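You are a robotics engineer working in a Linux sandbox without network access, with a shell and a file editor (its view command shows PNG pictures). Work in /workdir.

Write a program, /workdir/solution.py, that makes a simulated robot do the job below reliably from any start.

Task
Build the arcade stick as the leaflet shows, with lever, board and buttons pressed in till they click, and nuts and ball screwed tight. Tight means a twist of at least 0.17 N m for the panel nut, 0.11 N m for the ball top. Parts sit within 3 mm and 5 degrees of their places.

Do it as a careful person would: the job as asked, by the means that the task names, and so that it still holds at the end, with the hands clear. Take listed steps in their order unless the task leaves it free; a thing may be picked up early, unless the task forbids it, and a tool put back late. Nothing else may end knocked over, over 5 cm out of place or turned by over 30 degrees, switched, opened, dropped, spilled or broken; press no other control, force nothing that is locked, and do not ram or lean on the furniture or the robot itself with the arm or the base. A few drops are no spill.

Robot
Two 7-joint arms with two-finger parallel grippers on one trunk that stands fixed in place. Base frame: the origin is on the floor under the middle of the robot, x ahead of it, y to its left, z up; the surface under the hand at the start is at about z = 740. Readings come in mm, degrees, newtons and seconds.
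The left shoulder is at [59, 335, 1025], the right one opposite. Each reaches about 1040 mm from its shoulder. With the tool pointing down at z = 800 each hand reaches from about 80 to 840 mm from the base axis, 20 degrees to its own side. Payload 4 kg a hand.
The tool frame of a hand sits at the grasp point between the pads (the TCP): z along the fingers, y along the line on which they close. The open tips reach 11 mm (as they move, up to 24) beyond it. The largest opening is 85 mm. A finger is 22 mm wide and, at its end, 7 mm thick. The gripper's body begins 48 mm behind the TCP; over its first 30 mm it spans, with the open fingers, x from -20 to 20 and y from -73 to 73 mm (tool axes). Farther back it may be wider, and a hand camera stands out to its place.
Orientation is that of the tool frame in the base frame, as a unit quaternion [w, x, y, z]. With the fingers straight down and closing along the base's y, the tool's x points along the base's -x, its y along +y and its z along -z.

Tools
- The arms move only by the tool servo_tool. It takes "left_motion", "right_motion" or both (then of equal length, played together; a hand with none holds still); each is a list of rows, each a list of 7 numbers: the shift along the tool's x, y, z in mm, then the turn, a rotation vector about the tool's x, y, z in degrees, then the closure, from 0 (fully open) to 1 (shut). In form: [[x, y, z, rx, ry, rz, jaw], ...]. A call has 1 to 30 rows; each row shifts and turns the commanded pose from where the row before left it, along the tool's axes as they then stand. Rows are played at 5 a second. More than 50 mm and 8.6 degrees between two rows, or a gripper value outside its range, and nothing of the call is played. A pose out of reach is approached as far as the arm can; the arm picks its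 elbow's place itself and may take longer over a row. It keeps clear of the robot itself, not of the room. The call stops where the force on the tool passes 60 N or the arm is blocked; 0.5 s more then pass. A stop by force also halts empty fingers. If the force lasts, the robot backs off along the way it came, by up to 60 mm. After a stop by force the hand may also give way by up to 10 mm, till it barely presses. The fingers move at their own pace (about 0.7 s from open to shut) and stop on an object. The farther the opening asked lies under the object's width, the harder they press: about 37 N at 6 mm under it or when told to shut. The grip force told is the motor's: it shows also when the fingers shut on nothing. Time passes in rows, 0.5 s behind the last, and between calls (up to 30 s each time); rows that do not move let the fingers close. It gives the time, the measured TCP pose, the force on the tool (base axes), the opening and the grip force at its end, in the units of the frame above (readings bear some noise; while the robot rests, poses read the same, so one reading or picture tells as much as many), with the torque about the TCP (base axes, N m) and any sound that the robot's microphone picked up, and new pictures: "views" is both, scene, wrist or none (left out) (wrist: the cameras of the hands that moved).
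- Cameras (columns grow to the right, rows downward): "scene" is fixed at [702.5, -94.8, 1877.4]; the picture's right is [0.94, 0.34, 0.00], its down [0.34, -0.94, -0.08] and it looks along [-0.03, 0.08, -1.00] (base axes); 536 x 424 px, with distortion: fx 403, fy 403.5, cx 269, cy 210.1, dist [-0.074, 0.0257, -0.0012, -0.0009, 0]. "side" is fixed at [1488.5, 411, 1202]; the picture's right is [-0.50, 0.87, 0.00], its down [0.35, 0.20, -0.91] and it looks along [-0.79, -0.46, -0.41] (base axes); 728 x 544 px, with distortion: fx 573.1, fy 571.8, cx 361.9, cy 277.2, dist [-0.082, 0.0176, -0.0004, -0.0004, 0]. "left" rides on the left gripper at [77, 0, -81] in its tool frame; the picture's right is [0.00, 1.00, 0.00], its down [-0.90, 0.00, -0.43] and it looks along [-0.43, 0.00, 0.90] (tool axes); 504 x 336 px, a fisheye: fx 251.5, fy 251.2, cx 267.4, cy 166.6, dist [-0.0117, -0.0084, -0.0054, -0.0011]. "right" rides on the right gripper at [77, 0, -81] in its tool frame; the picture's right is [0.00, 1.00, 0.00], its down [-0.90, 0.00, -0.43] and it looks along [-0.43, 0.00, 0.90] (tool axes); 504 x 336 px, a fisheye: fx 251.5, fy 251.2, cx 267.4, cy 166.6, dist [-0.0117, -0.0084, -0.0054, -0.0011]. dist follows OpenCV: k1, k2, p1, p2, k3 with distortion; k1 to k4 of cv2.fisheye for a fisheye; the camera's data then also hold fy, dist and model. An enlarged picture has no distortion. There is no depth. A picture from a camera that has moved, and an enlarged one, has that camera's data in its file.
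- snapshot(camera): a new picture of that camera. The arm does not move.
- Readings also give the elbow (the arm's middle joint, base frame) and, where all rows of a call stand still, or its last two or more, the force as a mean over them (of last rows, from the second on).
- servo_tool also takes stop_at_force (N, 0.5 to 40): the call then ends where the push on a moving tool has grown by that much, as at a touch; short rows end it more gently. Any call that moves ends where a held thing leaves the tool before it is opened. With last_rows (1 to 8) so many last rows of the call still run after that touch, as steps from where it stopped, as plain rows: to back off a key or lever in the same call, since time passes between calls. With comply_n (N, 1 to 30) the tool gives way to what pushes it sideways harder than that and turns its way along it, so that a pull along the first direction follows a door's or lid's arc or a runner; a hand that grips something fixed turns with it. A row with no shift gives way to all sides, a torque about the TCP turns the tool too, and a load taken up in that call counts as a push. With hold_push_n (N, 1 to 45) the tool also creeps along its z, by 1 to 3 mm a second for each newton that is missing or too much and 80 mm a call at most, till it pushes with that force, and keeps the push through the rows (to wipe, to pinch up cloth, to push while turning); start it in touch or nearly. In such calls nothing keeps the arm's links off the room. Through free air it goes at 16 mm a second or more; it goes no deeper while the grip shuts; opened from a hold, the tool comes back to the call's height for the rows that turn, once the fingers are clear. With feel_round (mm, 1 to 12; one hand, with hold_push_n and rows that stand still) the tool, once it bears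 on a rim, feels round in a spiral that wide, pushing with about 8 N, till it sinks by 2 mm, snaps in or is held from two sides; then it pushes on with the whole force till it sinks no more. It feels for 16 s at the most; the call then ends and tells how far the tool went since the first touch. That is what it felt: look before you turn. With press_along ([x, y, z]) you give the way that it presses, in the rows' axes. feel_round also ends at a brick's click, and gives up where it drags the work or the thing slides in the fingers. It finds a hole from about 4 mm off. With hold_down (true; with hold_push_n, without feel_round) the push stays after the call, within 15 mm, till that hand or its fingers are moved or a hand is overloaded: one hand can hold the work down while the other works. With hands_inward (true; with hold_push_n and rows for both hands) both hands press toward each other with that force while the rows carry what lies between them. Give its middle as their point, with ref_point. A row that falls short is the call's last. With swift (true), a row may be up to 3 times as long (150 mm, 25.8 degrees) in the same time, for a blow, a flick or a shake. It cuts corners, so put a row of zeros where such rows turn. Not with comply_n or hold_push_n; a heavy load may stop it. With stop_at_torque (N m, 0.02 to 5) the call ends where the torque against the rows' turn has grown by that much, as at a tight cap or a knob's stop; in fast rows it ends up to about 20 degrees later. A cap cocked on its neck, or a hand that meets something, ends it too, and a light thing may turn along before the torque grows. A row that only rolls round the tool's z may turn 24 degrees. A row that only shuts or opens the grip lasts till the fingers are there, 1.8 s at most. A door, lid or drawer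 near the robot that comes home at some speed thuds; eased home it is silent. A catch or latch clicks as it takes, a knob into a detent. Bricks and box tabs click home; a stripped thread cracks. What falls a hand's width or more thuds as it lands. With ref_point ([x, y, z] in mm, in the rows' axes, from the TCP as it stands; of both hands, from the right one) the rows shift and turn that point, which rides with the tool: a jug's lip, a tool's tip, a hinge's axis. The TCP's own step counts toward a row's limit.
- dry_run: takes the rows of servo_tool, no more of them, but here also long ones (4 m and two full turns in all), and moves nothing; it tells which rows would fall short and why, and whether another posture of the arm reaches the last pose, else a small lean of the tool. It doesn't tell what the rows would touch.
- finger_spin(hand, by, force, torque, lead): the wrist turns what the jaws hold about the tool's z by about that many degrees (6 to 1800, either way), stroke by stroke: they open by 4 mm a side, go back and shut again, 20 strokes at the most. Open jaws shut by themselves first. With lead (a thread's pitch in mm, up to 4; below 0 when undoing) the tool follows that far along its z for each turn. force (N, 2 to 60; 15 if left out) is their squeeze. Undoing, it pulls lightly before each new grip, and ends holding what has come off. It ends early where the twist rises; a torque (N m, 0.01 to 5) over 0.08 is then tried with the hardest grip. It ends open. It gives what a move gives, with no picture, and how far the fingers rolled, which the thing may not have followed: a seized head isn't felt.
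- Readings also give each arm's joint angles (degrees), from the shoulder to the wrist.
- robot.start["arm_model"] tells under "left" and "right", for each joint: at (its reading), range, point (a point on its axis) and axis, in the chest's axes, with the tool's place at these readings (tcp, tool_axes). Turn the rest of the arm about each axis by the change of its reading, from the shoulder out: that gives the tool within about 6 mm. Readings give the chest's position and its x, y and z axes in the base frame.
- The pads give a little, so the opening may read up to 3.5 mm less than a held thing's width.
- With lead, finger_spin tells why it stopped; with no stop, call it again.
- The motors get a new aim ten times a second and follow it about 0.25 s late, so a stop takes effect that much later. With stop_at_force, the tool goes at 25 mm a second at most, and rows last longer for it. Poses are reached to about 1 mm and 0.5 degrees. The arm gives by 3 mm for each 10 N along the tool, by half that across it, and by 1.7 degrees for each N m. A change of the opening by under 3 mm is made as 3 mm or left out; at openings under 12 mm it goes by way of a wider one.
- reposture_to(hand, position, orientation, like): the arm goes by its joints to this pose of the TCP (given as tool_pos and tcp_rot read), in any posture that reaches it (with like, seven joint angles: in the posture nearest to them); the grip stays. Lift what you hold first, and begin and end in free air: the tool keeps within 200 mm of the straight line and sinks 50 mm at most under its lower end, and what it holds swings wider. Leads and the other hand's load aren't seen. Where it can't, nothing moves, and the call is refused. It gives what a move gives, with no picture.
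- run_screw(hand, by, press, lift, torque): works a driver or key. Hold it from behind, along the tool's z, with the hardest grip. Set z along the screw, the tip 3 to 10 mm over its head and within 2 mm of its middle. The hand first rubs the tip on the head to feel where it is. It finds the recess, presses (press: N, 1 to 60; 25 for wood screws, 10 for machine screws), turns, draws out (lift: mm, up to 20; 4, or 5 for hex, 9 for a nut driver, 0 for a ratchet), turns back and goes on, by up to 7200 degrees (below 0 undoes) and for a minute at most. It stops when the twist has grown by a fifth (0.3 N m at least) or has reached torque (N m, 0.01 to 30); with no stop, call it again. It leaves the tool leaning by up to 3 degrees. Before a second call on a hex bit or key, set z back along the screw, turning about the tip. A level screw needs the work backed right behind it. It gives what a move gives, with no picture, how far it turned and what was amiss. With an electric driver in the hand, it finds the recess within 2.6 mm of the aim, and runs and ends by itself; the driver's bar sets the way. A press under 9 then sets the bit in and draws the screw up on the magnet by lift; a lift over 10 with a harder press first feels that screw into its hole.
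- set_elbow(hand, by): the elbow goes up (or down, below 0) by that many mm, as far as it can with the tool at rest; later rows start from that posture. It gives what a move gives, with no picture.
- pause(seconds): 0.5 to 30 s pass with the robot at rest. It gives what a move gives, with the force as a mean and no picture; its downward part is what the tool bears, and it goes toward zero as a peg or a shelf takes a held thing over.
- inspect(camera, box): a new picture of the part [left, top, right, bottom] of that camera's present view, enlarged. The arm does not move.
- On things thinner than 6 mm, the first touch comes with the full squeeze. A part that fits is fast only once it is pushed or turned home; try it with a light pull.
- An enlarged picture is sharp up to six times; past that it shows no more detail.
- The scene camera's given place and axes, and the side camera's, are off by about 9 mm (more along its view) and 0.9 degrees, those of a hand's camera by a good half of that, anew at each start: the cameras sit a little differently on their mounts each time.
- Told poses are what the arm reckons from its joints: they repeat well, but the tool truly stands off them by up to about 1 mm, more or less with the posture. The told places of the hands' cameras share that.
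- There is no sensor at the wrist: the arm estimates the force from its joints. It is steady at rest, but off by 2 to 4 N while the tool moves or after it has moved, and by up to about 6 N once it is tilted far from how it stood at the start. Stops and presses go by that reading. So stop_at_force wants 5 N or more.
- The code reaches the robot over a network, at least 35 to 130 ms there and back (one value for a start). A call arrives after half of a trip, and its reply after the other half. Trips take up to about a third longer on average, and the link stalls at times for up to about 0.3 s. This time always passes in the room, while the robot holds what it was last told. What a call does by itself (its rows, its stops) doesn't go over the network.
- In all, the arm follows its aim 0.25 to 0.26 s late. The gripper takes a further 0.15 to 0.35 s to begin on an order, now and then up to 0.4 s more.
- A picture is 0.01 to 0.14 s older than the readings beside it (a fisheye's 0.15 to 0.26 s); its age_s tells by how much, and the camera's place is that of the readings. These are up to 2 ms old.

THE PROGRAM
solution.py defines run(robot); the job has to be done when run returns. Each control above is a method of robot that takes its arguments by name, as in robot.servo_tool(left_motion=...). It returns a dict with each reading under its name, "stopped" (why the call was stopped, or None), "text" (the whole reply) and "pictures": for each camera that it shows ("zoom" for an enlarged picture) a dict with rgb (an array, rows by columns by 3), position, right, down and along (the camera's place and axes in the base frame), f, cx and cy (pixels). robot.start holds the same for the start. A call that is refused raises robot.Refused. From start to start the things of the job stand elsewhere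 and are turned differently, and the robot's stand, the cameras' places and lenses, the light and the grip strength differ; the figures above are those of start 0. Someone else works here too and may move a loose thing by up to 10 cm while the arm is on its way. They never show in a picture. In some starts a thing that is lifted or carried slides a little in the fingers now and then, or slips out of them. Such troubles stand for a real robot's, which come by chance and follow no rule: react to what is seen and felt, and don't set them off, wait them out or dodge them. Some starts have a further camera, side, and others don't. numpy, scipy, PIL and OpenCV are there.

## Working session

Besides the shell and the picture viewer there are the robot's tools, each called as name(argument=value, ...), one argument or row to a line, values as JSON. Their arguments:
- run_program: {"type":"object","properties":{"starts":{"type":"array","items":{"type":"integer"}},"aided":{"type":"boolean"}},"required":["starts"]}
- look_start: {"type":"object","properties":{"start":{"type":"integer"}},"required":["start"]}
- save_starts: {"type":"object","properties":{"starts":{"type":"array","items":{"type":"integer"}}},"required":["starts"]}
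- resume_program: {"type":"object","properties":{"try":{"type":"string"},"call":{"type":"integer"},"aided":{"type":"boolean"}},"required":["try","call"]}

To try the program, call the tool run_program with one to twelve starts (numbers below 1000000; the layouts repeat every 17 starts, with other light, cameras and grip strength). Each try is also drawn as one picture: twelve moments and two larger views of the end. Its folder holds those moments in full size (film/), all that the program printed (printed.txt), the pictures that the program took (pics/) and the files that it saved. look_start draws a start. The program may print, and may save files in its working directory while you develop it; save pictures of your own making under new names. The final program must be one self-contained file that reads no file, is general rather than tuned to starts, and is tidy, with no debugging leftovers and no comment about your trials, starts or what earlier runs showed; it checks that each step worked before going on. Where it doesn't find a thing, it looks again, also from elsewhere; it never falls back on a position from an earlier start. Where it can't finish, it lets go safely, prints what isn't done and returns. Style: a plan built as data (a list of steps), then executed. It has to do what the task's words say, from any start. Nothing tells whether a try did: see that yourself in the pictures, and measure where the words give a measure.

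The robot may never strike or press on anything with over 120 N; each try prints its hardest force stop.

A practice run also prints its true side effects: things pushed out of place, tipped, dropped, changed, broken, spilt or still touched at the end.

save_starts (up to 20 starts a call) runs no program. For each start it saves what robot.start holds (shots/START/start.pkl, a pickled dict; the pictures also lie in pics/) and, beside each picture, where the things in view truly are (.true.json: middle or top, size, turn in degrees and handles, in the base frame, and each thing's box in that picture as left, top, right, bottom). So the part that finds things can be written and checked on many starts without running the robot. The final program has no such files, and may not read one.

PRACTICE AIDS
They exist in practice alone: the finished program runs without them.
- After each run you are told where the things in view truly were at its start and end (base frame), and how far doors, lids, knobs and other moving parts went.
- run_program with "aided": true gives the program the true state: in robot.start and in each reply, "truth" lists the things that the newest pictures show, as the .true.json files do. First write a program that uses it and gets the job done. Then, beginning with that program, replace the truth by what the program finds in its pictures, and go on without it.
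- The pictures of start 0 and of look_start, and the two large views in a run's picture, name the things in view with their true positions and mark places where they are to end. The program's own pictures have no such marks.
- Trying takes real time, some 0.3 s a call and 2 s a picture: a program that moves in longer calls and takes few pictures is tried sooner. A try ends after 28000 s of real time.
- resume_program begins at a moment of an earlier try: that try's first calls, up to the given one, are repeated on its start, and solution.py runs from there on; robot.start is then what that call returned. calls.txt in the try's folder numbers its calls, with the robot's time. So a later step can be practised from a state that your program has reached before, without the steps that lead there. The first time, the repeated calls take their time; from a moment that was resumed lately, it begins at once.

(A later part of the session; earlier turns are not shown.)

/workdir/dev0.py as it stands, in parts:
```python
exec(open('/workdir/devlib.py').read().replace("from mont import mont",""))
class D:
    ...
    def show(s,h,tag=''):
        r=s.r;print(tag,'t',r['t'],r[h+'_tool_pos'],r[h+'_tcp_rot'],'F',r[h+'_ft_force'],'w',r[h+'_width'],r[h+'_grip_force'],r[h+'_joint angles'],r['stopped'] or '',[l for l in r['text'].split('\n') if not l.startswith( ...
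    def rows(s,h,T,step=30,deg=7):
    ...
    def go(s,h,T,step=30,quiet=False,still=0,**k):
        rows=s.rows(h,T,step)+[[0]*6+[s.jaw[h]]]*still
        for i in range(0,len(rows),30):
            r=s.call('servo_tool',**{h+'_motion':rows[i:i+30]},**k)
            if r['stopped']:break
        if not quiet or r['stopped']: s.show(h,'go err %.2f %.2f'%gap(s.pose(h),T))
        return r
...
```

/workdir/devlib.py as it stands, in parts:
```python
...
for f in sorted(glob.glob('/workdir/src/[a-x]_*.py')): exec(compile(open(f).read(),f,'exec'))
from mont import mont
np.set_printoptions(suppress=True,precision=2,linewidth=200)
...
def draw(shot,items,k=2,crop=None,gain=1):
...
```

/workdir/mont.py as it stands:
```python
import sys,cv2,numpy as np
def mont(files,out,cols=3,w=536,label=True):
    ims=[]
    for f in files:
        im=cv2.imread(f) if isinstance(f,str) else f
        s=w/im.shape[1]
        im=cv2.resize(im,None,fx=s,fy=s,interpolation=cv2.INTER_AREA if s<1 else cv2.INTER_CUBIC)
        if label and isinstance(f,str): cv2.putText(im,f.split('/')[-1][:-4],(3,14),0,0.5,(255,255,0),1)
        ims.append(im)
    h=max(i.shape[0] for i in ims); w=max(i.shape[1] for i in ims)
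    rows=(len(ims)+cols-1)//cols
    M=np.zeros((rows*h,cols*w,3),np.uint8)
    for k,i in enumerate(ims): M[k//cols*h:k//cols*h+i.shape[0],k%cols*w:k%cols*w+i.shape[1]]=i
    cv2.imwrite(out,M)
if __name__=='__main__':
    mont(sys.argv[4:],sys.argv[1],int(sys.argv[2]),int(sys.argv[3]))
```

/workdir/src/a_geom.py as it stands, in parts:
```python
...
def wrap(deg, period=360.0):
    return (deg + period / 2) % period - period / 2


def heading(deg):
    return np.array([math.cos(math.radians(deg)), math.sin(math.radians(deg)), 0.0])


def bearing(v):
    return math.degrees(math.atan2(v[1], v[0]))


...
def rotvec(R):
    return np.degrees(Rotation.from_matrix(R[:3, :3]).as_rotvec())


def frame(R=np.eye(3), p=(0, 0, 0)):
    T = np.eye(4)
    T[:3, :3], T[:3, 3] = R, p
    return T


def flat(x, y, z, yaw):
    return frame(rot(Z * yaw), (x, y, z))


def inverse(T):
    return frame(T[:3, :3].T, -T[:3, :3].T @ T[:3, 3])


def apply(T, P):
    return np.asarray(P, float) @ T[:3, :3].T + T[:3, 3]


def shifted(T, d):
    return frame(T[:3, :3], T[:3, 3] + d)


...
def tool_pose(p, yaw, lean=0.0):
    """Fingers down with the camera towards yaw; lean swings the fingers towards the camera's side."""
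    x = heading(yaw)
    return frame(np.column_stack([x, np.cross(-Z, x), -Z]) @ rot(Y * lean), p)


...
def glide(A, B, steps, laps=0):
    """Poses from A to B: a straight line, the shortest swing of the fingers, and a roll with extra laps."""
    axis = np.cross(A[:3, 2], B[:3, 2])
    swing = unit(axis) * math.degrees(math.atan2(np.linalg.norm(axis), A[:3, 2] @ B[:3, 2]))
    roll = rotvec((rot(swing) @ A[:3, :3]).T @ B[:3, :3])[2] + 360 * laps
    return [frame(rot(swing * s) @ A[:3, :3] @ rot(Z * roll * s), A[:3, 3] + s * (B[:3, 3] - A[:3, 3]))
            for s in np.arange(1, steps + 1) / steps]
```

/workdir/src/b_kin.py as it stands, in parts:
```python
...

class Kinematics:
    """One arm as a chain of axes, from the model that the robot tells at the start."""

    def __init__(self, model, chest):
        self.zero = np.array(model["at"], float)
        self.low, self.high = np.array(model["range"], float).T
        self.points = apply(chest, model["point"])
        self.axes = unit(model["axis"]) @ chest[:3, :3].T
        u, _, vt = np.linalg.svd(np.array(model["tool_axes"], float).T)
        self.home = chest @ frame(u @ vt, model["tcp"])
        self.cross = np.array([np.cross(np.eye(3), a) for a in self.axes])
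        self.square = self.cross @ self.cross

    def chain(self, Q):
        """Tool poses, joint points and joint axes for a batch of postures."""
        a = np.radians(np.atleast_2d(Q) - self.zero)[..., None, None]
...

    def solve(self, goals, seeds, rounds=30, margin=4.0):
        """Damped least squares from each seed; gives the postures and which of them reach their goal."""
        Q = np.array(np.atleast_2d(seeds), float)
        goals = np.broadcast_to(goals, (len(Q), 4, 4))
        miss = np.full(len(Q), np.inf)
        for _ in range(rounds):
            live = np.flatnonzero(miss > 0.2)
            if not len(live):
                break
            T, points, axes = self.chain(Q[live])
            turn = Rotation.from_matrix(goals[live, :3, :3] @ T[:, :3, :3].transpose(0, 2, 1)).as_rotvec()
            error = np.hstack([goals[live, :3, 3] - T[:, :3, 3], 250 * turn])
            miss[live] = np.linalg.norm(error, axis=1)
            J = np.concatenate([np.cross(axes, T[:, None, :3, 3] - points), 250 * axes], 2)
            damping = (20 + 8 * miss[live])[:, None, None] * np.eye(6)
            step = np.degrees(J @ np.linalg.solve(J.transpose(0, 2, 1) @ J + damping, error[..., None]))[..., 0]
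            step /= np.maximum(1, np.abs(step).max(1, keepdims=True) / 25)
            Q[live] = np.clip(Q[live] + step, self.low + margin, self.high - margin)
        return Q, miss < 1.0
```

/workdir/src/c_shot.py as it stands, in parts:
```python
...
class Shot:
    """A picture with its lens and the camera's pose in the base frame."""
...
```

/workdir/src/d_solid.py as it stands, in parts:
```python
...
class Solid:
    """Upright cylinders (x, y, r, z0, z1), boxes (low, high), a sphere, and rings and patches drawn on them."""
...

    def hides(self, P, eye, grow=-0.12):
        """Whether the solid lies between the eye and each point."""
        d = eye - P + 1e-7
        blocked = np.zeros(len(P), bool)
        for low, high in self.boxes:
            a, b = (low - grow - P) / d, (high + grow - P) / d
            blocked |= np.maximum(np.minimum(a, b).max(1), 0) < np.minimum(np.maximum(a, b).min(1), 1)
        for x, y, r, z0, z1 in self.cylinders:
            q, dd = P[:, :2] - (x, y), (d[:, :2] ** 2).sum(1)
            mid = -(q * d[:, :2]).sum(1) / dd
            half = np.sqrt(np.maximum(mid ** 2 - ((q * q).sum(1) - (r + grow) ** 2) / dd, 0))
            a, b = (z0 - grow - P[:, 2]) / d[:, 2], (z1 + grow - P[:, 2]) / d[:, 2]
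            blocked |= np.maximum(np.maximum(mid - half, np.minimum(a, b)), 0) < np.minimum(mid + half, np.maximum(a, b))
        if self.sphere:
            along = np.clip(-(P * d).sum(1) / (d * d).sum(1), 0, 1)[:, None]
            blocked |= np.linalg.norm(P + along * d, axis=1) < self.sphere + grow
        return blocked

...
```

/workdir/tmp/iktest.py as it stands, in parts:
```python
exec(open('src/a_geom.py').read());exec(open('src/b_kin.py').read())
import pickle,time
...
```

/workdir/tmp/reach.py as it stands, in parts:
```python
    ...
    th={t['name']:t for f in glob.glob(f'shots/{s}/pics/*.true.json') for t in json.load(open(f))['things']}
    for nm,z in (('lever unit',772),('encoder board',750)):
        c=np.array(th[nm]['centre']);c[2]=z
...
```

```bash
cd /workdir
python3 - <<'E'
exec(open('devlib.py').read())
d=pickle.load(open('shots/0/start.pkl','rb'))
for h in ('left','right'):
    m=d['arm_model'][h];print(m['range']);K=Kinematics(m,frame(p=d['chest position']))
    T,p,a=K.chain(np.zeros(7));print(p[0],a[0],T[0])
print(d.keys())
for s in range(0,17,4):
    d=pickle.load(open(f'shots/{s}/start.pkl','rb'))
    for h in ('left','right'):
        q=d[h+'_tcp_rot'];T=frame(Rotation.from_quat([*q[1:],q[0]]).as_matrix(),d[h+'_tool_pos']);M=inverse(T)@Shot(d['pictures'][h]).told
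        print(s,h,M[:3,3],rotvec(M),d['pictures'][h]['f'],d['pictures'][h]['cx'])
E
cat tmp/leaf3.py tmp/dims.py
```

```text
[[-175.0, 175.0], [-126.0, 126.0], [-175.0, 175.0], [2.0, 145.0], [-175.0, 175.0], [-117.0, 117.0], [-175.0, 175.0]]
[[  60.    330.    896.3 ]
 [  59.97  335.41 1024.7 ]
 [  59.99  341.77 1235.07]
 [  59.93  335.39 1445.5 ]
 [  59.94  329.05 1654.01]
 [  59.92  328.81 1759.88]
 [  59.92  328.65 1927.38]] [[ 0.  0. -1.]
 [ 0.  1.  0.]
 [-0. -0.  1.]
 [-0.  1.  0.]
 [-0. -0.  1.]
 [-0.  1.  0.]
 [ 0. -0.  1.]] [[  -1.      0.      0.     59.92]
 [  -0.     -1.     -0.    328.71]
 [   0.     -0.      1.   2069.38]
 [   0.      0.      0.      1.  ]]
[[-175.0, 175.0], [-126.0, 126.0], [-175.0, 175.0], [2.0, 145.0], [-175.0, 175.0], [-117.0, 117.0], [-175.0, 175.0]]
[[  60.   -330.    896.3 ]
 [  60.03 -335.39 1024.7 ]
 [  60.02 -341.7  1235.05]
 [  59.94 -335.28 1445.4 ]
 [  59.92 -328.99 1653.87]
 [  59.86 -328.76 1759.76]
 [  59.89 -328.57 1927.26]] [[ 0.  0.  1.]
 [ 0.  1.  0.]
 [ 0. -0. -1.]
 [ 0.  1. -0.]
 [ 0. -0. -1.]
 [ 0.  1. -0.]
 [-0. -0. -1.]] [[  -1.     -0.      0.     59.92]
 [   0.     -1.      0.   -328.58]
 [   0.      0.      1.   2069.26]
 [   0.      0.      0.      1.  ]]
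dict_keys(['stopped', 'text', 't', 'left_tool_pos', 'left_tcp_rot', 'left_ft_force', 'left_torque', 'left_width', 'left_grip_force', 'left_joint angles', 'left_elbow', 'right_tool_pos', 'right_tcp_rot', 'right_ft_force', 'right_torque', 'right_width', 'right_grip_force', 'right_joint angles', 'right_elbow', 'chest position', 'chest axes', 'pictures', 'arm_model'])
0 left [ 77.66  -0.56 -82.44] [-19.96 -20.05  88.35] 251.5 267.4
0 right [ 77.54   0.8  -79.66] [-19.97 -20.08  88.41] 251.5 267.4
4 left [ 77.5   -0.73 -82.5 ] [-19.94 -20.05  88.41] 251.5 267.4
4 right [ 77.9    1.16 -79.7 ] [-19.93 -20.03  88.4 ] 251.5 267.4
8 left [ 77.64  -0.46 -82.55] [-20.09 -19.98  88.47] 251.5 267.4
8 right [ 77.76   0.82 -79.64] [-20.08 -20.08  88.43] 251.5 267.4
12 left [ 77.8   -0.61 -82.7 ] [-20.09 -20.04  88.43] 251.5 267.4
12 right [ 77.74   0.5  -80.06] [-20.02 -19.98  88.44] 251.5 267.4
16 left [ 77.3  -0.6 -82.3] [-19.91 -20.06  88.33] 251.5 267.4
16 right [ 77.96   0.44 -79.44] [-19.95 -20.04  88.32] 251.5 267.4
exec(open('src/a_geom.py').read())
import pickle
def proj(c,P):
    d=np.asarray(P,float)-c['position']
    x=d@c['right']/(d@c['along']); y=d@c['down']/(d@c['along'])
    k=c['dist']; r=x*x+y*y; s=1+k[0]*r+k[1]*r*r
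    return np.stack([c['cx']+c['f']*(x*s+2*k[2]*x*y+k[3]*(r+2*x*x)), c['cy']+c['fy']*(y*s+k[2]*(r+2*y*y)+2*k[3]*x*y)],-1)
def pts(W,H,t,inset):
    v=np.array([0,-np.sin(t),np.cos(t)]); s=np.linspace(0.03,.97,16)[:,None]
    a=-X*(W/2-inset)+v*inset;b=X*(W/2-inset)+v*inset;c=X*(W/2-inset)+v*(H-inset);d=-X*(W/2-inset)+v*(H-inset)
    return np.vstack([p+(q-p)*s for p,q in((a,b),(b,c),(c,d),(d,a))])
from scipy.optimize import minimize
from scipy.ndimage import map_coordinates
out=[];res={}
for s in range(17):
    c=pickle.load(open(f'shots/{s}/start.pkl','rb'))['pictures']['scene']
    g=cv2.GaussianBlur(c['rgb'].min(2).astype(np.float32),(0,0),.7)
    def sc(p,W=420,H=305,t=.49,ins=5):
        T=flat(p[0],p[1],741,p[2])
        a=proj(c,apply(T,pts(W,H,t,ins)));b=proj(c,apply(T,pts(W,H,t,-ins)))
        d=map_coordinates(g,a.T[::-1],order=1,mode='nearest')-map_coordinates(g,b.T[::-1],order=1,mode='nearest')
        return -np.clip(d,0,90).mean()
    best=min((sc(p,ins=9),p) for p in [(x,y,a) for x in range(560,780,12) for y in range(-340,-20,10) for a in range(-8,9,4)])
    r=minimize(lambda p:sc(p[:3],p[3],p[4],np.radians(p[5]),3),[*best[1],420,305,28],method='Powell')
    print(s,r.x.round(1),r.fun.round(1))
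    res[s]=r.x[:3]
pickle.dump(res,open('tmp/easels.pkl','wb'))
exec(open('devlib.py').read())
P=pickle.load(open('runs/007_start11/pics.pkl','rb'))
def button(p): return Solid([(0,0,p[0],p[5],p[1]),(0,0,17,p[1],p[2]),(0,0,p[3],p[2],p[4])],rings=[(0,0,p[6],p[7])])
bp=[14.6,26.5,29.2,12.5,32.5,2,16,30]
B=button(bp)
truth=[(367,-156),(417,63),(397,-39),(656,348),(476,255),(491,180),(304,-48),(409,266)]
def calibrate(obs,n):
    def res(x):
        fix=frame(rot(x[3:6]),x[:3]);out=[x[:3]/50,x[3:6]/5]
        for s,i,uv in obs:
            s.pose=s.told@fix;Q=np.array([*x[6+2*i:8+2*i],768.]);out.append((s.project(Q)-uv)/s.scale(Q))
        out.append((x[6:]-np.ravel(truth))/100)
        return np.concatenate(out)
    r=least_squares(res,np.r_[np.zeros(6),np.ravel(truth)],loss='soft_l1',f_scale=.3)
    print(r.x[:6]);print(r.x[6:].reshape(-1,2)-truth);print(r.fun[6:6+2*len(obs)].reshape(-1,2).T)
    return frame(rot(r.x[3:6]),r.x[:3])
fix=np.eye(4)
for it in range(2):
    obs=[];ims=[]
    for k in P:
        if not k.startswith(('spin','button')):continue
        s=Shot(P[k],fix);items=[]
        for i,xy in enumerate(truth):
            T=flat(*xy,740,0);uv=s.project(T[:3,3]+Z*20)
            if not s.shows(uv,20) or (k[0]=='s' and (uv[1]>215 or abs(uv[0]-252)>200)):continue
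            sc,T=search(s,B,[T],12)[0]
            T,sup=refine([s],B,T,[5,5,3,0,0,0])
            items.append((B,T))
            if sup>.5: obs.append((s,i,s.project(apply(T,[0,0,28]))))
            if it: print(k,i,round(sc,2),round(sup,2),T[:3,3]-(*xy,740))
        ims.append(draw(s,items,2))
    fix=calibrate(obs,8)
mont(ims,'tmp/a.png',4,480)
pickle.dump(fix,open('tmp/fix11.pkl','wb'))
```

```bash
cd /workdir && python3 - <<'E'
import re
s=open('src/b_kin.py').read()
i=s.index('    def solve(')
s=s[:i]+'''    def solve(self, goals, seeds, rounds=25):
        """Damped least squares from each seed; gives the postures and which of them reach their goal."""
        Q = np.array(np.atleast_2d(seeds), float)
        goals = np.broadcast_to(goals, (len(Q), 4, 4))
        miss = np.full(len(Q), np.inf)
        for _ in range(rounds):
            live = np.flatnonzero(miss > 0.2)
            if not len(live):
                break
            T, points, axes = self.chain(Q[live])
            turn = Rotation.from_matrix(goals[live, :3, :3] @ T[:, :3, :3].transpose(0, 2, 1)).as_rotvec()
            error = np.hstack([goals[live, :3, 3] - T[:, :3, 3], 250 * turn])
            miss[live] = np.linalg.norm(error, axis=1)
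            J = np.concatenate([np.cross(axes, T[:, None, :3, 3] - points), 250 * axes], 2)
            damping = (20 + 8 * miss[live])[:, None, None] * np.eye(6)
            step = np.degrees(J @ np.linalg.solve(J.transpose(0, 2, 1) @ J + damping, error[..., None]))[..., 0]
            Q[live] += step / np.maximum(1, np.abs(step).max(1, keepdims=True) / 25)
            Q[live, 3] = np.maximum(Q[live, 3], 3)
        return Q, miss < 1.0

    def slack(self, Q):
        """Degrees left to the nearest joint limit."""
        return np.minimum(Q - self.low, self.high - Q).min(-1)

    def span(self, goals):
        """Distance from the shoulder to the wrist."""
        return np.linalg.norm(goals[..., :3, 3] - WRIST * goals[..., :3, 2] - self.shoulder, axis=-1)

    def postures(self, goals):
        """For each goal, postures with the elbow swung to several sides: (goal's index, posture) arrays."""
        index = np.repeat(np.arange(len(goals)), len(SWIVELS))
        goals = goals[index]
        Q = np.tile([0.0, 50, 0, 70, 0, 60, 0], (len(index), 1))
        Q[:, 2] = np.resize(SWIVELS, len(Q))
        Q[:, 4] = -0.7 * Q[:, 2]
        have = self.chain(Q)[1][:, 5] - self.shoulder
        want = goals[:, :3, 3] - WRIST * goals[:, :3, 2] - self.shoulder
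        Q[:, 0] = self.senses[0] * np.degrees(np.arctan2(want[:, 1], want[:, 0]) - np.arctan2(have[:, 1], have[:, 0]))
        rest = self.chain(Q)[0][:, :3, :3].transpose(0, 2, 1) @ goals[:, :3, :3]
        Q[:, 6] = self.senses[6] * np.degrees(np.arctan2(rest[:, 1, 0] - rest[:, 0, 1], rest[:, 0, 0] + rest[:, 1, 1]))
        Q, reached = self.solve(goals, Q, 35)
        Q = wrap(Q)
        keep = reached & (self.slack(Q) > 6) & (Q[:, 1] > -25)
        return index[keep], Q[keep]
'''
s=s.replace('''        self.square = self.cross @ self.cross
''','''        self.square = self.cross @ self.cross
        self.shoulder = self.points[1]
        self.senses = np.sign(self.chain(np.zeros(7))[2][0, :, 2])
''')
s=s.replace('''class Kinematics:''','''WRIST = 309.5
SWIVELS = (0, -25, 25, -55, 55, -90, 90)


class Kinematics:''')
open('src/b_kin.py','w').write(s)
s=open('src/d_solid.py').read()
s=s.replace('''    def hides(self''','''    def distance(self, P):
        """How far each point is from the solid; below 0 inside."""
        out = np.linalg.norm(P, axis=1) - self.sphere if self.sphere else np.full(len(P), np.inf)
        excess = [np.maximum(low - P, P - high) for low, high in self.boxes]
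        excess += [np.c_[np.hypot(P[:, 0] - x, P[:, 1] - y) - r, np.maximum(z0 - P[:, 2], P[:, 2] - z1)]
                   for x, y, r, z0, z1 in self.cylinders]
        for e in excess:
            out = np.minimum(out, np.linalg.norm(np.maximum(e, 0), axis=1) + np.minimum(e.max(1), 0))
        return out

    def hides(self''')
open('src/d_solid.py','w').write(s)
E
cat > src/e_parts.py <<'E'


# ---------------------------------------------------------------- the kit, in mm; origins lie under the middle

TABLE = 740.0
RIM, DECK = 52.0, 56.0
LEVER_AT, BOARD_AT = (-82, -24), (-70, 42)
STUDS = [(-115, 58), (115, 58)]
BUTTON_HOLES = {"red": [(-20, -57), (-20, -17)], "yellow": [(19, -44), (19, -4)],
                "green": [(58, -44), (58, -4)], "blue": [(97, -51), (97, -11)]}
BIG_HOLES = [hole for column in BUTTON_HOLES.values() for hole in column]
SMALL_HOLES = [(19, 56), (58, 56)]
EASEL_LEAN = 29.7


class Kind:
    """A kind of thing.

    rests: how it can lie, as its frame over a point of the table. period: the turn after which it is the same.
    grips: (point, closing direction or None if any across its axis, width, how far the tips go past the point);
    the first one is for fitting it.
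    """

    def __init__(self, solid, grips=(), period=0, lying=None, inverted=None, height=0.0):
        self.solid, self.grips, self.period = solid, grips, period
        self.rests = {"upright": frame(p=Z * height)}
        for name, tilt in (("lying", lying), ("inverted", inverted)):
            if tilt:
                R = rot(Y * tilt)
                low = (solid.cloud @ R.T)[:, 2].min()
                self.rests[name] = frame(R, -(R @ solid.middle) * (1, 1, 0) - low * Z)


def box(x, y, z0, z1, at=(0, 0)):
    return (at[0] - x, at[1] - y, z0), (at[0] + x, at[1] + y, z1)


def button(r, flange, plunger):
    solid = Solid([(0, 0, r, 2.7, 27), (0, 0, flange, 27, 29.7), (0, 0, plunger, 30.7, 34), (0, 0, r - 2, 0, 0.1)],
                  rings=[(0, 0, flange - 1, 30.7)])
    return Kind(solid, [((0, 0, 28.3), None, 2 * flange, 5)], lying=85, inverted=180)


CASE = Kind(Solid(
    [(x, y, r, 10, top) for x, y in STUDS for r, top in ((8, RIM), (3, 65))]
    + [(BOARD_AT[0] + x, BOARD_AT[1], r, 10, top) for x in (-24, 24) for r, top in ((5, 15), (2, 20))],
    [box(130, 1.5, 0, RIM, (0, y)) for y in (-83.5, 83.5)] + [box(1.5, 85, 0, RIM, (x, 0)) for x in (-128.5, 128.5)]
    + [box(130, 85, 0, 10)]), period=360)
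PANEL = Kind(Solid(
    boxes=[box(130, 85, 0, 4)],
    rings=[(x, y, r, 4) for holes, r in ((BIG_HOLES, 15), (SMALL_HOLES, 12), ([LEVER_AT], 8), (STUDS, 3.3))
           for x, y in holes]), period=360, height=12.0)
LEVER = Kind(
    Solid([(0, 0, 10, 32.5, 35), (0, 0, 3.9, 35, 79.5), (0, 0, 3, 79.5, 87)], [box(26, 26, 0, 30), box(26, 26, 30, 32.5)],
          patches=[box(13.2, 0, 8.7, 22.5, (0, s)) for s in (-26, 26)] + [box(0, 13.2, 8.7, 22.5, (s, 0)) for s in (-26, 26)]),
    [((0, 0, 29), Y, 52, 6.5), ((0, 0, 16), Y, 52, 9), ((0, 0, 16), X, 52, 9), ((-12, 0, 16), Z, 32.5, 2)],
    period=90, lying=90)
BOARD = Kind(
    Solid(boxes=[box(30, 17, 0, 1.6)] + [box(17, 4.5, 1.6, 13, (0, y)) for y in (-12.5, 12.5)],
          rings=[(x, 0, 2.4, 1.6) for x in (-24, 24)], patches=[box(5, 5, 3, 3)]),
    [((0, 0, 8), Y, 34, 4.5), ((0, 0, 8), X, 34, 4.5)], period=180)
BUTTON, SMALL = button(14.85, 17, 12.7), button(11.85, 14, 9.7)
NUT = Kind(Solid([(0, 0, 12.8, 0, 10)], rings=[(0, 0, 3.3, 10)]), [((0, 0, 5), None, 25.6, 3.5)])
SLEEVE = Kind(Solid([(0, 0, 7, 0, 40.6)], rings=[(0, 0, 4.3, 40.6)]), [((0, 0, 28), None, 14, 5)], lying=90)
COVER = Kind(Solid([(0, 0, 19, 0, 1.6), (0, 0, 9.6, 1.6, 11.4)], rings=[(0, 0, 7.2, 11.4)]), [((0, 0, 7), None, 19.2, 3.8)])
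BALL = Kind(Solid(sphere=17.5), [((0, 0, 0), None, 35, 8)], height=17.3)
LEAFLET = Kind(Solid(boxes=[((-210, -3, 0), (210, 0, 305))]), period=360)
LEAFLET.rests["upright"] = frame(rot(X * EASEL_LEAN), Z)
EASEL_FOOT = Solid(boxes=[((-210, -180, 0), (210, -10, 12)), ((-180, -165, 0), (180, -95, 160))])


class Thing:
    def __init__(self, name, kind, colour=None, pose=None):
        self.name, self.kind, self.colour, self.pose = name, kind, colour, pose
        self.seat = None

    @property
    def middle(self):
        return apply(self.pose, self.kind.solid.middle)

    @property
    def rest(self):
        up = self.pose[2, 2]
        return "upright" if up > 0.7 else "inverted" if up < -0.7 else "lying"

    def bodies(self, pose=None):
        """The solids that it stands in the way with."""
        pose = self.pose if pose is None else pose
        foot = [(EASEL_FOOT, pose @ inverse(LEAFLET.rests["upright"]))] if self.kind is LEAFLET else []
        return [(self.kind.solid, pose)] + foot


def clearance(bodies, centres, radii):
    """For each row of spheres, the least room between them and the bodies, counted up to 40 mm."""
    P, r = centres.reshape(-1, 3), np.broadcast_to(radii, centres.shape[:-1]).ravel()
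    room = np.full(len(P), 40.0)
    for solid, T in bodies:
        corners = apply(T, solid.cloud)
        low, high = corners.min(0) - 40, corners.max(0) + 40
        near = np.flatnonzero(P[:, 2] - r < high[2])
        for axis in (0, 1):
            near = near[(P[near, axis] + r[near] > low[axis]) & (P[near, axis] - r[near] < high[axis])]
        if len(near):
            room[near] = np.minimum(room[near], solid.distance(apply(inverse(T), P[near])) - r[near])
    return room.reshape(centres.shape[:-1]).min(-1)
E
cat > src/f_hand.py <<'E'


# ---------------------------------------------------------------- the hands

SPAN = (262.0, 726.0)
STAND = 125.0


class Trouble(Exception):
    """A step didn't go as it should."""


def tip(opening):
    """How far the fingertips reach beyond the TCP."""
    return math.sqrt(57 ** 2 - (opening / 2 - 5.5) ** 2) - 32.8


def hand_spheres(opening):
    """The gripper and its camera as spheres (x, y, z, r) in the tool frame."""
    h, t = opening / 2, tip(opening)
    half = [(x, h + 1, t - 1, 1) for x in (-10, 10)] + [(x, h + 6, t - 1, 1) for x in (-10, 10)]
    half += [(x, h + 3.5, t - z, 3.5) for x in (-7.5, 0, 7.5) for z in (3.5, 11, 19, 27, 34)]
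    half += [(x, h + 9, t - z, 4) for x in (-4, 4) for z in (10, 19, 28)]
    half += [(x, h + y, t - 48, 11) for x in (-7, 7) for y in (7, 17)]
    half += [(x, 44 + opening / 5.3, -70, 13) for x in (-6, 6)]
    half += [(0, 22, -68, 20), (-41, 10, -84, 16), (52, 25, -131, 23)]
    rest = [(0, 0, -68, 20), (80, 0, -87, 25), (50, 0, -100, 22), (0, 0, -100, 41), (0, 0, -130, 43)]
    rest += [(0, 0, z, 48) for z in (-165, -205, -245, -280)]
    return np.array(half + [(x, -y, z, r) for x, y, z, r in half] + rest, float)


def placed(poses, spheres):
    return np.einsum("...ij,nj->...ni", poses[..., :3, :3], spheres[:, :3]) + poses[..., None, :3, 3]


class Way:
    """Tool poses that follow each other, the first in free air; note says what they are for."""

    def __init__(self, poses, cost=0.0, note=None):
        self.poses, self.cost, self.note = poses, cost, note
        self.hand = self.posture = None


class Hand:
    def __init__(self, robot, name, readings):
        self.robot, self.name, self.readings = robot, name, readings
        chest = frame(np.array(readings["chest axes"], float).T, readings["chest position"])
        self.arm = Kinematics(readings["arm_model"][name], chest)
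        self.opening = min(85.0, self.width)
        self.load = self.hold = None
        self.lens = readings["pictures"][name]
        self.mount = inverse(self.pose) @ Shot(self.lens).told
        self.fix = None

    # readings

    def read(self, key):
        return self.readings[f"{self.name}_{key}"]

    @property
    def pose(self):
        w, x, y, z = self.read("tcp_rot")
        return frame(Rotation.from_quat([x, y, z, w]).as_matrix(), self.read("tool_pos"))

    @property
    def joints(self):
        return np.array(self.read("joint angles"), float)

    @property
    def force(self):
        return np.array(self.read("ft_force"), float)

    @property
    def width(self):
        return float(self.read("width"))

    # what it can do

    def spheres(self, opening=None, load=None):
        """The hand's spheres with those of a load, given as (thing, its pose in the tool frame)."""
        own = hand_spheres(self.opening if opening is None else opening)
        if load is None:
            return own
        cloud = apply(load[1], load[0].kind.solid.cloud)
        cloud = cloud[np.linspace(0, len(cloud) - 1, min(len(cloud), 70)).astype(int)]
        return np.vstack([own, np.c_[cloud, np.zeros(len(cloud))]])

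    def arm_room(self, points, bodies):
        s = np.linspace(0.1, 1, 10)[:, None]
        links = np.concatenate([points[:, None, a] + s * (points[:, None, b] - points[:, None, a]) for a, b in ((1, 3), (3, 5))], 1)
        radii = np.r_[[54] * 9, 64, [50] * 9, 58]
        return np.minimum(clearance(bodies, links, radii), (links[..., 2] - radii).min(1) - TABLE)

    def feasible(self, ways, bodies, opening, roll=0):
        """Yields the ways that the arm can follow clear of the bodies, about the cheapest first."""
        ways = [w for w in ways if all(SPAN[0] < s < SPAN[1] for s in self.arm.span(np.array(w.poses)))]
        if not ways:
            return
        spheres, goals = hand_spheres(opening), np.array([w.poses for w in ways])
        centres, radii = placed(goals, spheres), spheres[:, 3]
        free = ((centres[..., 2] - radii).min((1, 2)) > TABLE + 0.5) & ((centres[..., 0] - radii).min((1, 2)) > STAND)
        room = np.full(len(ways), -1.0)
        room[free] = clearance(bodies, centres[free], radii).min(1)
        stretch = np.maximum(self.arm.span(goals).max(1) - 670, 0)
        cost = np.array([w.cost for w in ways]) + 12 / (1 + np.maximum(room, 0)) + stretch / 20
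        order = [i for i in np.argsort(cost, kind="stable") if room[i] > 0]
        for first in range(0, len(order), 16):
            batch = np.array(order[first:first + 16])
            index, Q = self.arm.postures(goals[batch, -1])
            index, extra = batch[index], np.zeros(len(Q))
            for k in reversed(range(goals.shape[1])):
                if not len(Q):
                    break
                Q, good = self.arm.solve(goals[index, k], Q)
                points, slack = self.arm.chain(Q)[1], self.arm.slack(Q)
                room = self.arm_room(points, bodies)
                extra = np.maximum(extra, 20 / (3 + np.maximum(room, 0)) + 20 / np.maximum(slack, 1))
                good &= (room > 0) & (slack > 5) & (np.abs(Q[:, 6]) < 170 - roll)
                index, Q, extra = index[good], Q[good], extra[good]
            total = cost[index] + extra + np.abs(Q[:, 2]) / 60 + np.abs(Q - self.joints).max(1) / 90
            for i in np.argsort(total):
                way = ways[index[i]]
                if way.hand is not self:
                    way.hand, way.posture, way.cost = self, Q[i], total[i]
                    yield way

    def route(self, goal, bodies):
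        """Postures that lead to the goal clear of the bodies, lifting the arm at the shoulder where it must."""
        spheres = self.spheres(load=self.load and (self.load, self.hold))

        def room(Q):
            T, points, _ = self.arm.chain(Q)
            centres, radii = placed(T, spheres), spheres[:, 3]
            return np.min([clearance(bodies, centres, radii), (centres[..., 2] - radii).min(1) - TABLE,
                           self.arm_room(points, bodies) + 10], 0)

        def leg(a, b):
            return room(np.linspace(a, b, 2 + int(np.abs(b - a).max() / 2.5)))

        need = min(15.0, room([self.joints, goal]).min() - 1.5)
        lifts = (0, 5, 10, 18, 30, 45, 60)
        for up, down in sorted(((a, b) for a in lifts for b in lifts), key=lambda pair: sum(pair) + 4 * np.count_nonzero(pair)):
            stops = [self.joints, self.joints - up * np.eye(7)[1], goal - down * np.eye(7)[1], goal]
            if all(leg(stops[i], stops[i + 1]).min() >= need for i in (1, 0, 2)):
                return stops
        raise Trouble(f"the {self.name} arm finds no free way")

    # moving

    def call(self, control, **arguments):
        reply = getattr(self.robot, control)(**arguments)
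        self.readings.update({key: value for key, value in reply.items() if key != "pictures"})
        return reply

    def travel(self, posture, pose, bodies):
        """Goes by the joints to a posture, whose tool pose is given."""
        stops = self.route(posture, bodies)
        vias = []
        for a, b in zip(stops, stops[1:]):
            pieces = math.ceil(np.abs(b - a)[:6].max() / 55)
            vias += [a + (b - a) * (i + 1) / pieces for i in range(pieces)]
        vias = vias[:-1] + [posture]
        for q in vias:
            T = pose if q is posture else self.arm.chain(q)[0][0]
            x, y, z, w = Rotation.from_matrix(T[:3, :3]).as_quat().tolist()
            reply = self.call("reposture_to", hand=self.name, position=T[:3, 3].tolist(), orientation=[w, x, y, z],
                              like=q.tolist())
            if reply["stopped"]:
                raise Trouble(f"the {self.name} arm stopped on its way: {reply['stopped']}")

    def play(self, poses, still=0, **options):
        """Plays the steps from each pose to the next as rows."""
        jaw = 1 - self.opening / 85
        steps = [inverse(a) @ b for a, b in zip(poses, poses[1:])]
        rows = [[*S[:3, 3].tolist(), *rotvec(S).tolist(), jaw] for S in steps] + [[0.0] * 6 + [jaw]] * still
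        for first in range(0, len(rows), 30):
            reply = self.call("servo_tool", **{self.name + "_motion": rows[first:first + 30]}, **options)
            if reply["stopped"]:
                break
        return reply

    def move(self, goal, pace=20.0, still=0, **options):
        """A straight move of pace mm a row."""
        shift, turn = gap(self.pose, goal)
        steps = max(1, math.ceil(max(shift, 3.5 * turn) / pace))
        return self.play([self.pose] + glide(self.pose, goal, steps), still, **options)

    def settle(self, goal, within=0.35):
        """Moves to the goal and takes out what the arm falls short by."""
        for _ in range(3):
            self.move(goal, still=1)
            shift, turn = gap(self.pose, goal)
            if shift < within and turn < within:
                break

    def open_to(self, opening):
        self.opening = float(np.clip(opening, 0, 85))
        return self.play([], 1)
E
cat > dev1.py <<'E'
exec(open('/workdir/devlib.py').read().replace("from mont import mont",""))
class Spy:
    """logs each call"""
    def __init__(s,robot,echo=False):
        s.r=robot;s.start=robot.start;s.Refused=robot.Refused;s.f=open('log.txt','w');s.n=0;s.p=0;s.truth=robot.start.get('truth');s.cpu=time.process_time()
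    def note(s,*a): print(*a,file=s.f,flush=True)
    def __getattr__(s,name):
        def f(**k):
            s.n+=1;cpu=time.process_time()-s.cpu
            h=k.get('hand') or ('left' if 'left_motion' in k else 'right' if 'right_motion' in k else None)
            a={q:(f'{len(v)}r{np.sum(v,0)[:6].round(1).tolist()}j{v[-1][6]:.2f}'.replace(' ','') if q.endswith('_motion') else np.round(v,1).tolist() if isinstance(v,(list,float)) else v) for q,v in k.items() if q not in('hand','orientation','like')}
            a=' '.join(f'{q.replace("_motion","")}={v}' for q,v in a.items())
            try: r=getattr(s.r,name)(**k)
            except s.Refused as e: s.note(s.n,name,h,a,'REFUSED',e);s.n-=1;raise
            s.cpu=time.process_time();s.p+=len(r.get('pictures') or {})
            if r.get('truth'): s.truth=r['truth']
            o=f"{s.n} t{r.get('t')} {name} {a}"+(f' cpu{cpu:.1f}' if cpu>.5 else '')
            if h:
                extra=[l for l in r['text'].split('\n') if not l.startswith(('t:','left_','right_','chest','left joints','right joints','truth'))]
                o+=f" -> {h[0]} {r[h+'_tool_pos']} F{r[h+'_ft_force']} M{r[h+'_torque']} w{r[h+'_width']} g{r[h+'_grip_force']}".replace(', ',',')
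                if 'like' in k: o+=f" q{np.round(r[h+'_joint angles']).astype(int).tolist()} dq{np.abs(np.array(r[h+'_joint angles'])-k['like']).max():.1f}".replace(', ',',')
                o+=f" {('STOP '+r['stopped']) if r['stopped'] else ''} {extra or ''}"
                ks=[q for q in r if q not in('stopped','text','t','pictures','truth') and not q.startswith(('left_','right_','chest'))]
                if ks: o+=f" keys{ {q:r[q] for q in ks} }"
            else: o+=f' pic{s.p}'
            s.note(o);return r
        return f
KINDS={'arcade stick case':CASE,'top panel':PANEL,'shaft sleeve':SLEEVE,'dust cover':COVER,'lever unit':LEVER,'encoder board':BOARD,'arcade button':BUTTON,'small button':SMALL}
def truth_things(s):
    th={}
    for f in glob.glob(f'/workdir/shots/{s%17}/pics/*.true.json'):
        for t in json.load(open(f))['things']: th[t['name'],tuple(t['centre'])]=t
    out=[]
    for t in th.values():
        k=KINDS[t['name']];x,y,_=t['centre']
        if t['tilt']>45: T=flat(x,y,740,t['yaw']+LYING_YAW.get(t['name'],0))@k.rests['lying']
        else: T=flat(x,y,740,t['yaw'])@k.rests['upright']
        out.append(Thing(t['name'],k,None,T))
    e=pickle.load(open('/workdir/tmp/easels.pkl','rb'))[s%17]
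    out.append(Thing('easel',LEAFLET,None,flat(e[0],e[1],740,e[2])@LEAFLET.rests['upright']))
    return out
LYING_YAW={}
E
python3 - <<'E'
exec(open('dev1.py').read())
from mont import mont
ims=[]
for s in (0,6,11,13):
    d=pickle.load(open(f'shots/{s}/start.pkl','rb'));sh=Shot(d['pictures']['scene'])
    th=truth_things(s)
    for t in th:
        if t.kind in(LEVER,SMALL): ims.append(draw(sh,[(t.kind.solid,t.pose)],260,(t.middle,80)))
mont(ims,'tmp/a.png',6,260)
E
```

```text
(no output)
```

View /workdir/tmp/a.png

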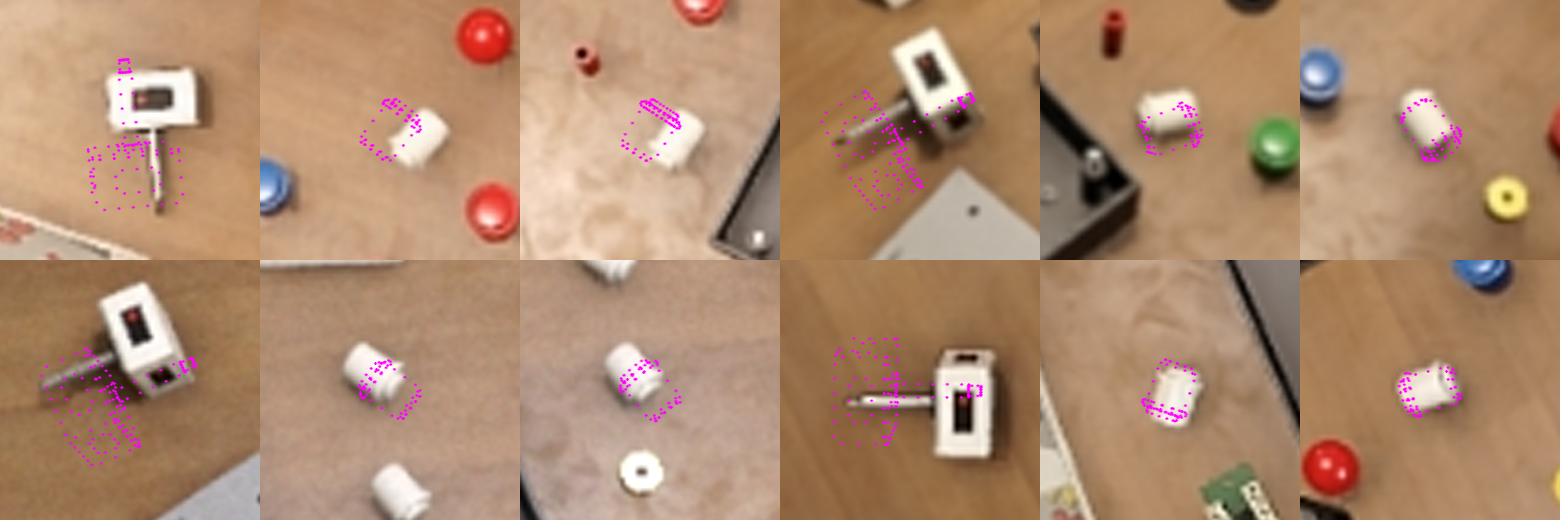

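```bash
cd /workdir && sed -i "s/^LYING_YAW={}/LYING_YAW={'lever unit':180}/" dev1.py && cat > solution.py <<'E'
exec(open('/workdir/dev1.py').read())
def panel_grip(a,b,lean,depth,opening):
    a,b=np.array([*a,4.]),np.array([*b,4.])
    yaw=bearing(b-a)+90;t=math.tan(math.radians(lean))
    ahead=min(depth/max(t,1e-3),22/math.cos(math.radians(lean))-depth*t)
    T=tool_pose((0,0,0),yaw,lean)
    return shifted(T,(a+b)/2-heading(yaw)*(ahead-depth*t)/2-depth*Z-apply(T,(-11,0,tip(opening))))
def run(robot):
    robot=Spy(robot);R=dict(robot.start);L,Rt=Hand(robot,'left',R),Hand(robot,'right',R)
    th=truth_things(3);panel=[t for t in th if t.kind is PANEL][0]
    B=[b for t in th for b in t.bodies()];B2=[b for t in th if t is not panel for b in t.bodies()]
    w=next(Rt.feasible([Way([tool_pose((330,-600,1100),-45)])],B,85));Rt.travel(w.posture,w.poses[0],B)
    for col,depth in (('green',6),('green',9),('green',12),('yellow',7),('yellow',10)):
        ways=[]
        for lean in range(20,60,2):
            G=panel.pose@panel_grip(*BUTTON_HOLES[col],lean,depth,26)
            ways.append(Way([shifted(G,Z*50),G],lean*1.,lean))
        w=next(L.feasible(ways,B2,33));robot.note('===',col,depth,'lean',w.note)
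        L.travel(w.posture,w.poses[0],B);L.open_to(31);G=w.poses[1]
        L.settle(shifted(G,Z*(depth+4)));L.move(G,3,2,stop_at_force=12)
        L.call('pause',seconds=.5)
        L.open_to(0);L.play([],2)
        L.call('inspect',camera='left',box=[152,100,382,330])
        L.move(shifted(G,Z*15),3,3);L.move(shifted(G,Z*40),5,3)
        L.call('inspect',camera='side',box=[150,250,450,475])
        L.move(shifted(G,Z*1),4,2,stop_at_force=12);L.open_to(31);L.move(shifted(G,Z*50))
E
```

```text
(no output)
```

run_program(
  starts=[3],
)

```text
start 3: the program ran to its end; ended at 115 s after 80 calls; force stops 0; side effects: none; picture: runs/010_start3/film.png
truly, at the start (base frame, mm): arcade stick case middle [628.0, -26.0, 773.0], turned 101.0 degrees; top panel middle [964.0, 34.0, 754.0], turned 160.0 degrees; shaft sleeve middle [326.0, -187.0, 760.0], turned -37.0 degrees; dust cover middle [434.0, -155.0, 746.0], turned 144.0 degrees; lever unit middle [901.0, -247.0, 766.0], turned -49.0 degrees; encoder board middle [1009.0, -222.0, 746.0], turned 85.0 degrees; arcade button middle [480.0, -11.0, 757.0], turned -158.0 degrees; arcade button middle [477.0, 100.0, 757.0], turned -65.0 degrees; arcade button middle [428.0, 236.0, 757.0], turned -10.0 degrees; arcade button middle [402.0, 161.0, 757.0], turned 96.0 degrees; arcade button middle [339.0, 204.0, 757.0], turned 138.0 degrees; arcade button middle [466.0, -90.0, 757.0], turned -65.0 degrees; arcade button middle [318.0, -44.0, 757.0], turned 33.0 degrees; arcade button middle [375.0, 76.0, 757.0], turned -25.0 degrees; small button middle [820.0, -134.0, 753.0], turned -127.0 degrees; small button middle [313.0, -295.0, 753.0], turned 171.0 degrees
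truly, at the end (base frame, mm): arcade stick case middle [628.0, -26.0, 773.0], turned 101.0 degrees; top panel middle [966.0, 33.0, 754.0], turned 160.0 degrees; shaft sleeve middle [326.0, -187.0, 760.0], turned -37.0 degrees; dust cover middle [434.0, -155.0, 746.0], turned 144.0 degrees; lever unit middle [901.0, -247.0, 766.0], turned -49.0 degrees; encoder board middle [1009.0, -222.0, 746.0], turned 85.0 degrees; arcade button middle [480.0, -11.0, 757.0], turned -158.0 degrees; arcade button middle [477.0, 100.0, 757.0], turned -65.0 degrees; arcade button middle [428.0, 236.0, 757.0], turned -10.0 degrees; arcade button middle [402.0, 161.0, 757.0], turned 96.0 degrees; arcade button middle [339.0, 204.0, 757.0], turned 138.0 degrees; arcade button middle [466.0, -90.0, 757.0], turned -65.0 degrees; arcade button middle [318.0, -44.0, 757.0], turned 33.0 degrees; arcade button middle [375.0, 76.0, 757.0], turned -25.0 degrees; small button middle [820.0, -134.0, 753.0], turned -127.0 degrees; small button middle [313.0, -295.0, 753.0], turned 171.0 degrees
```

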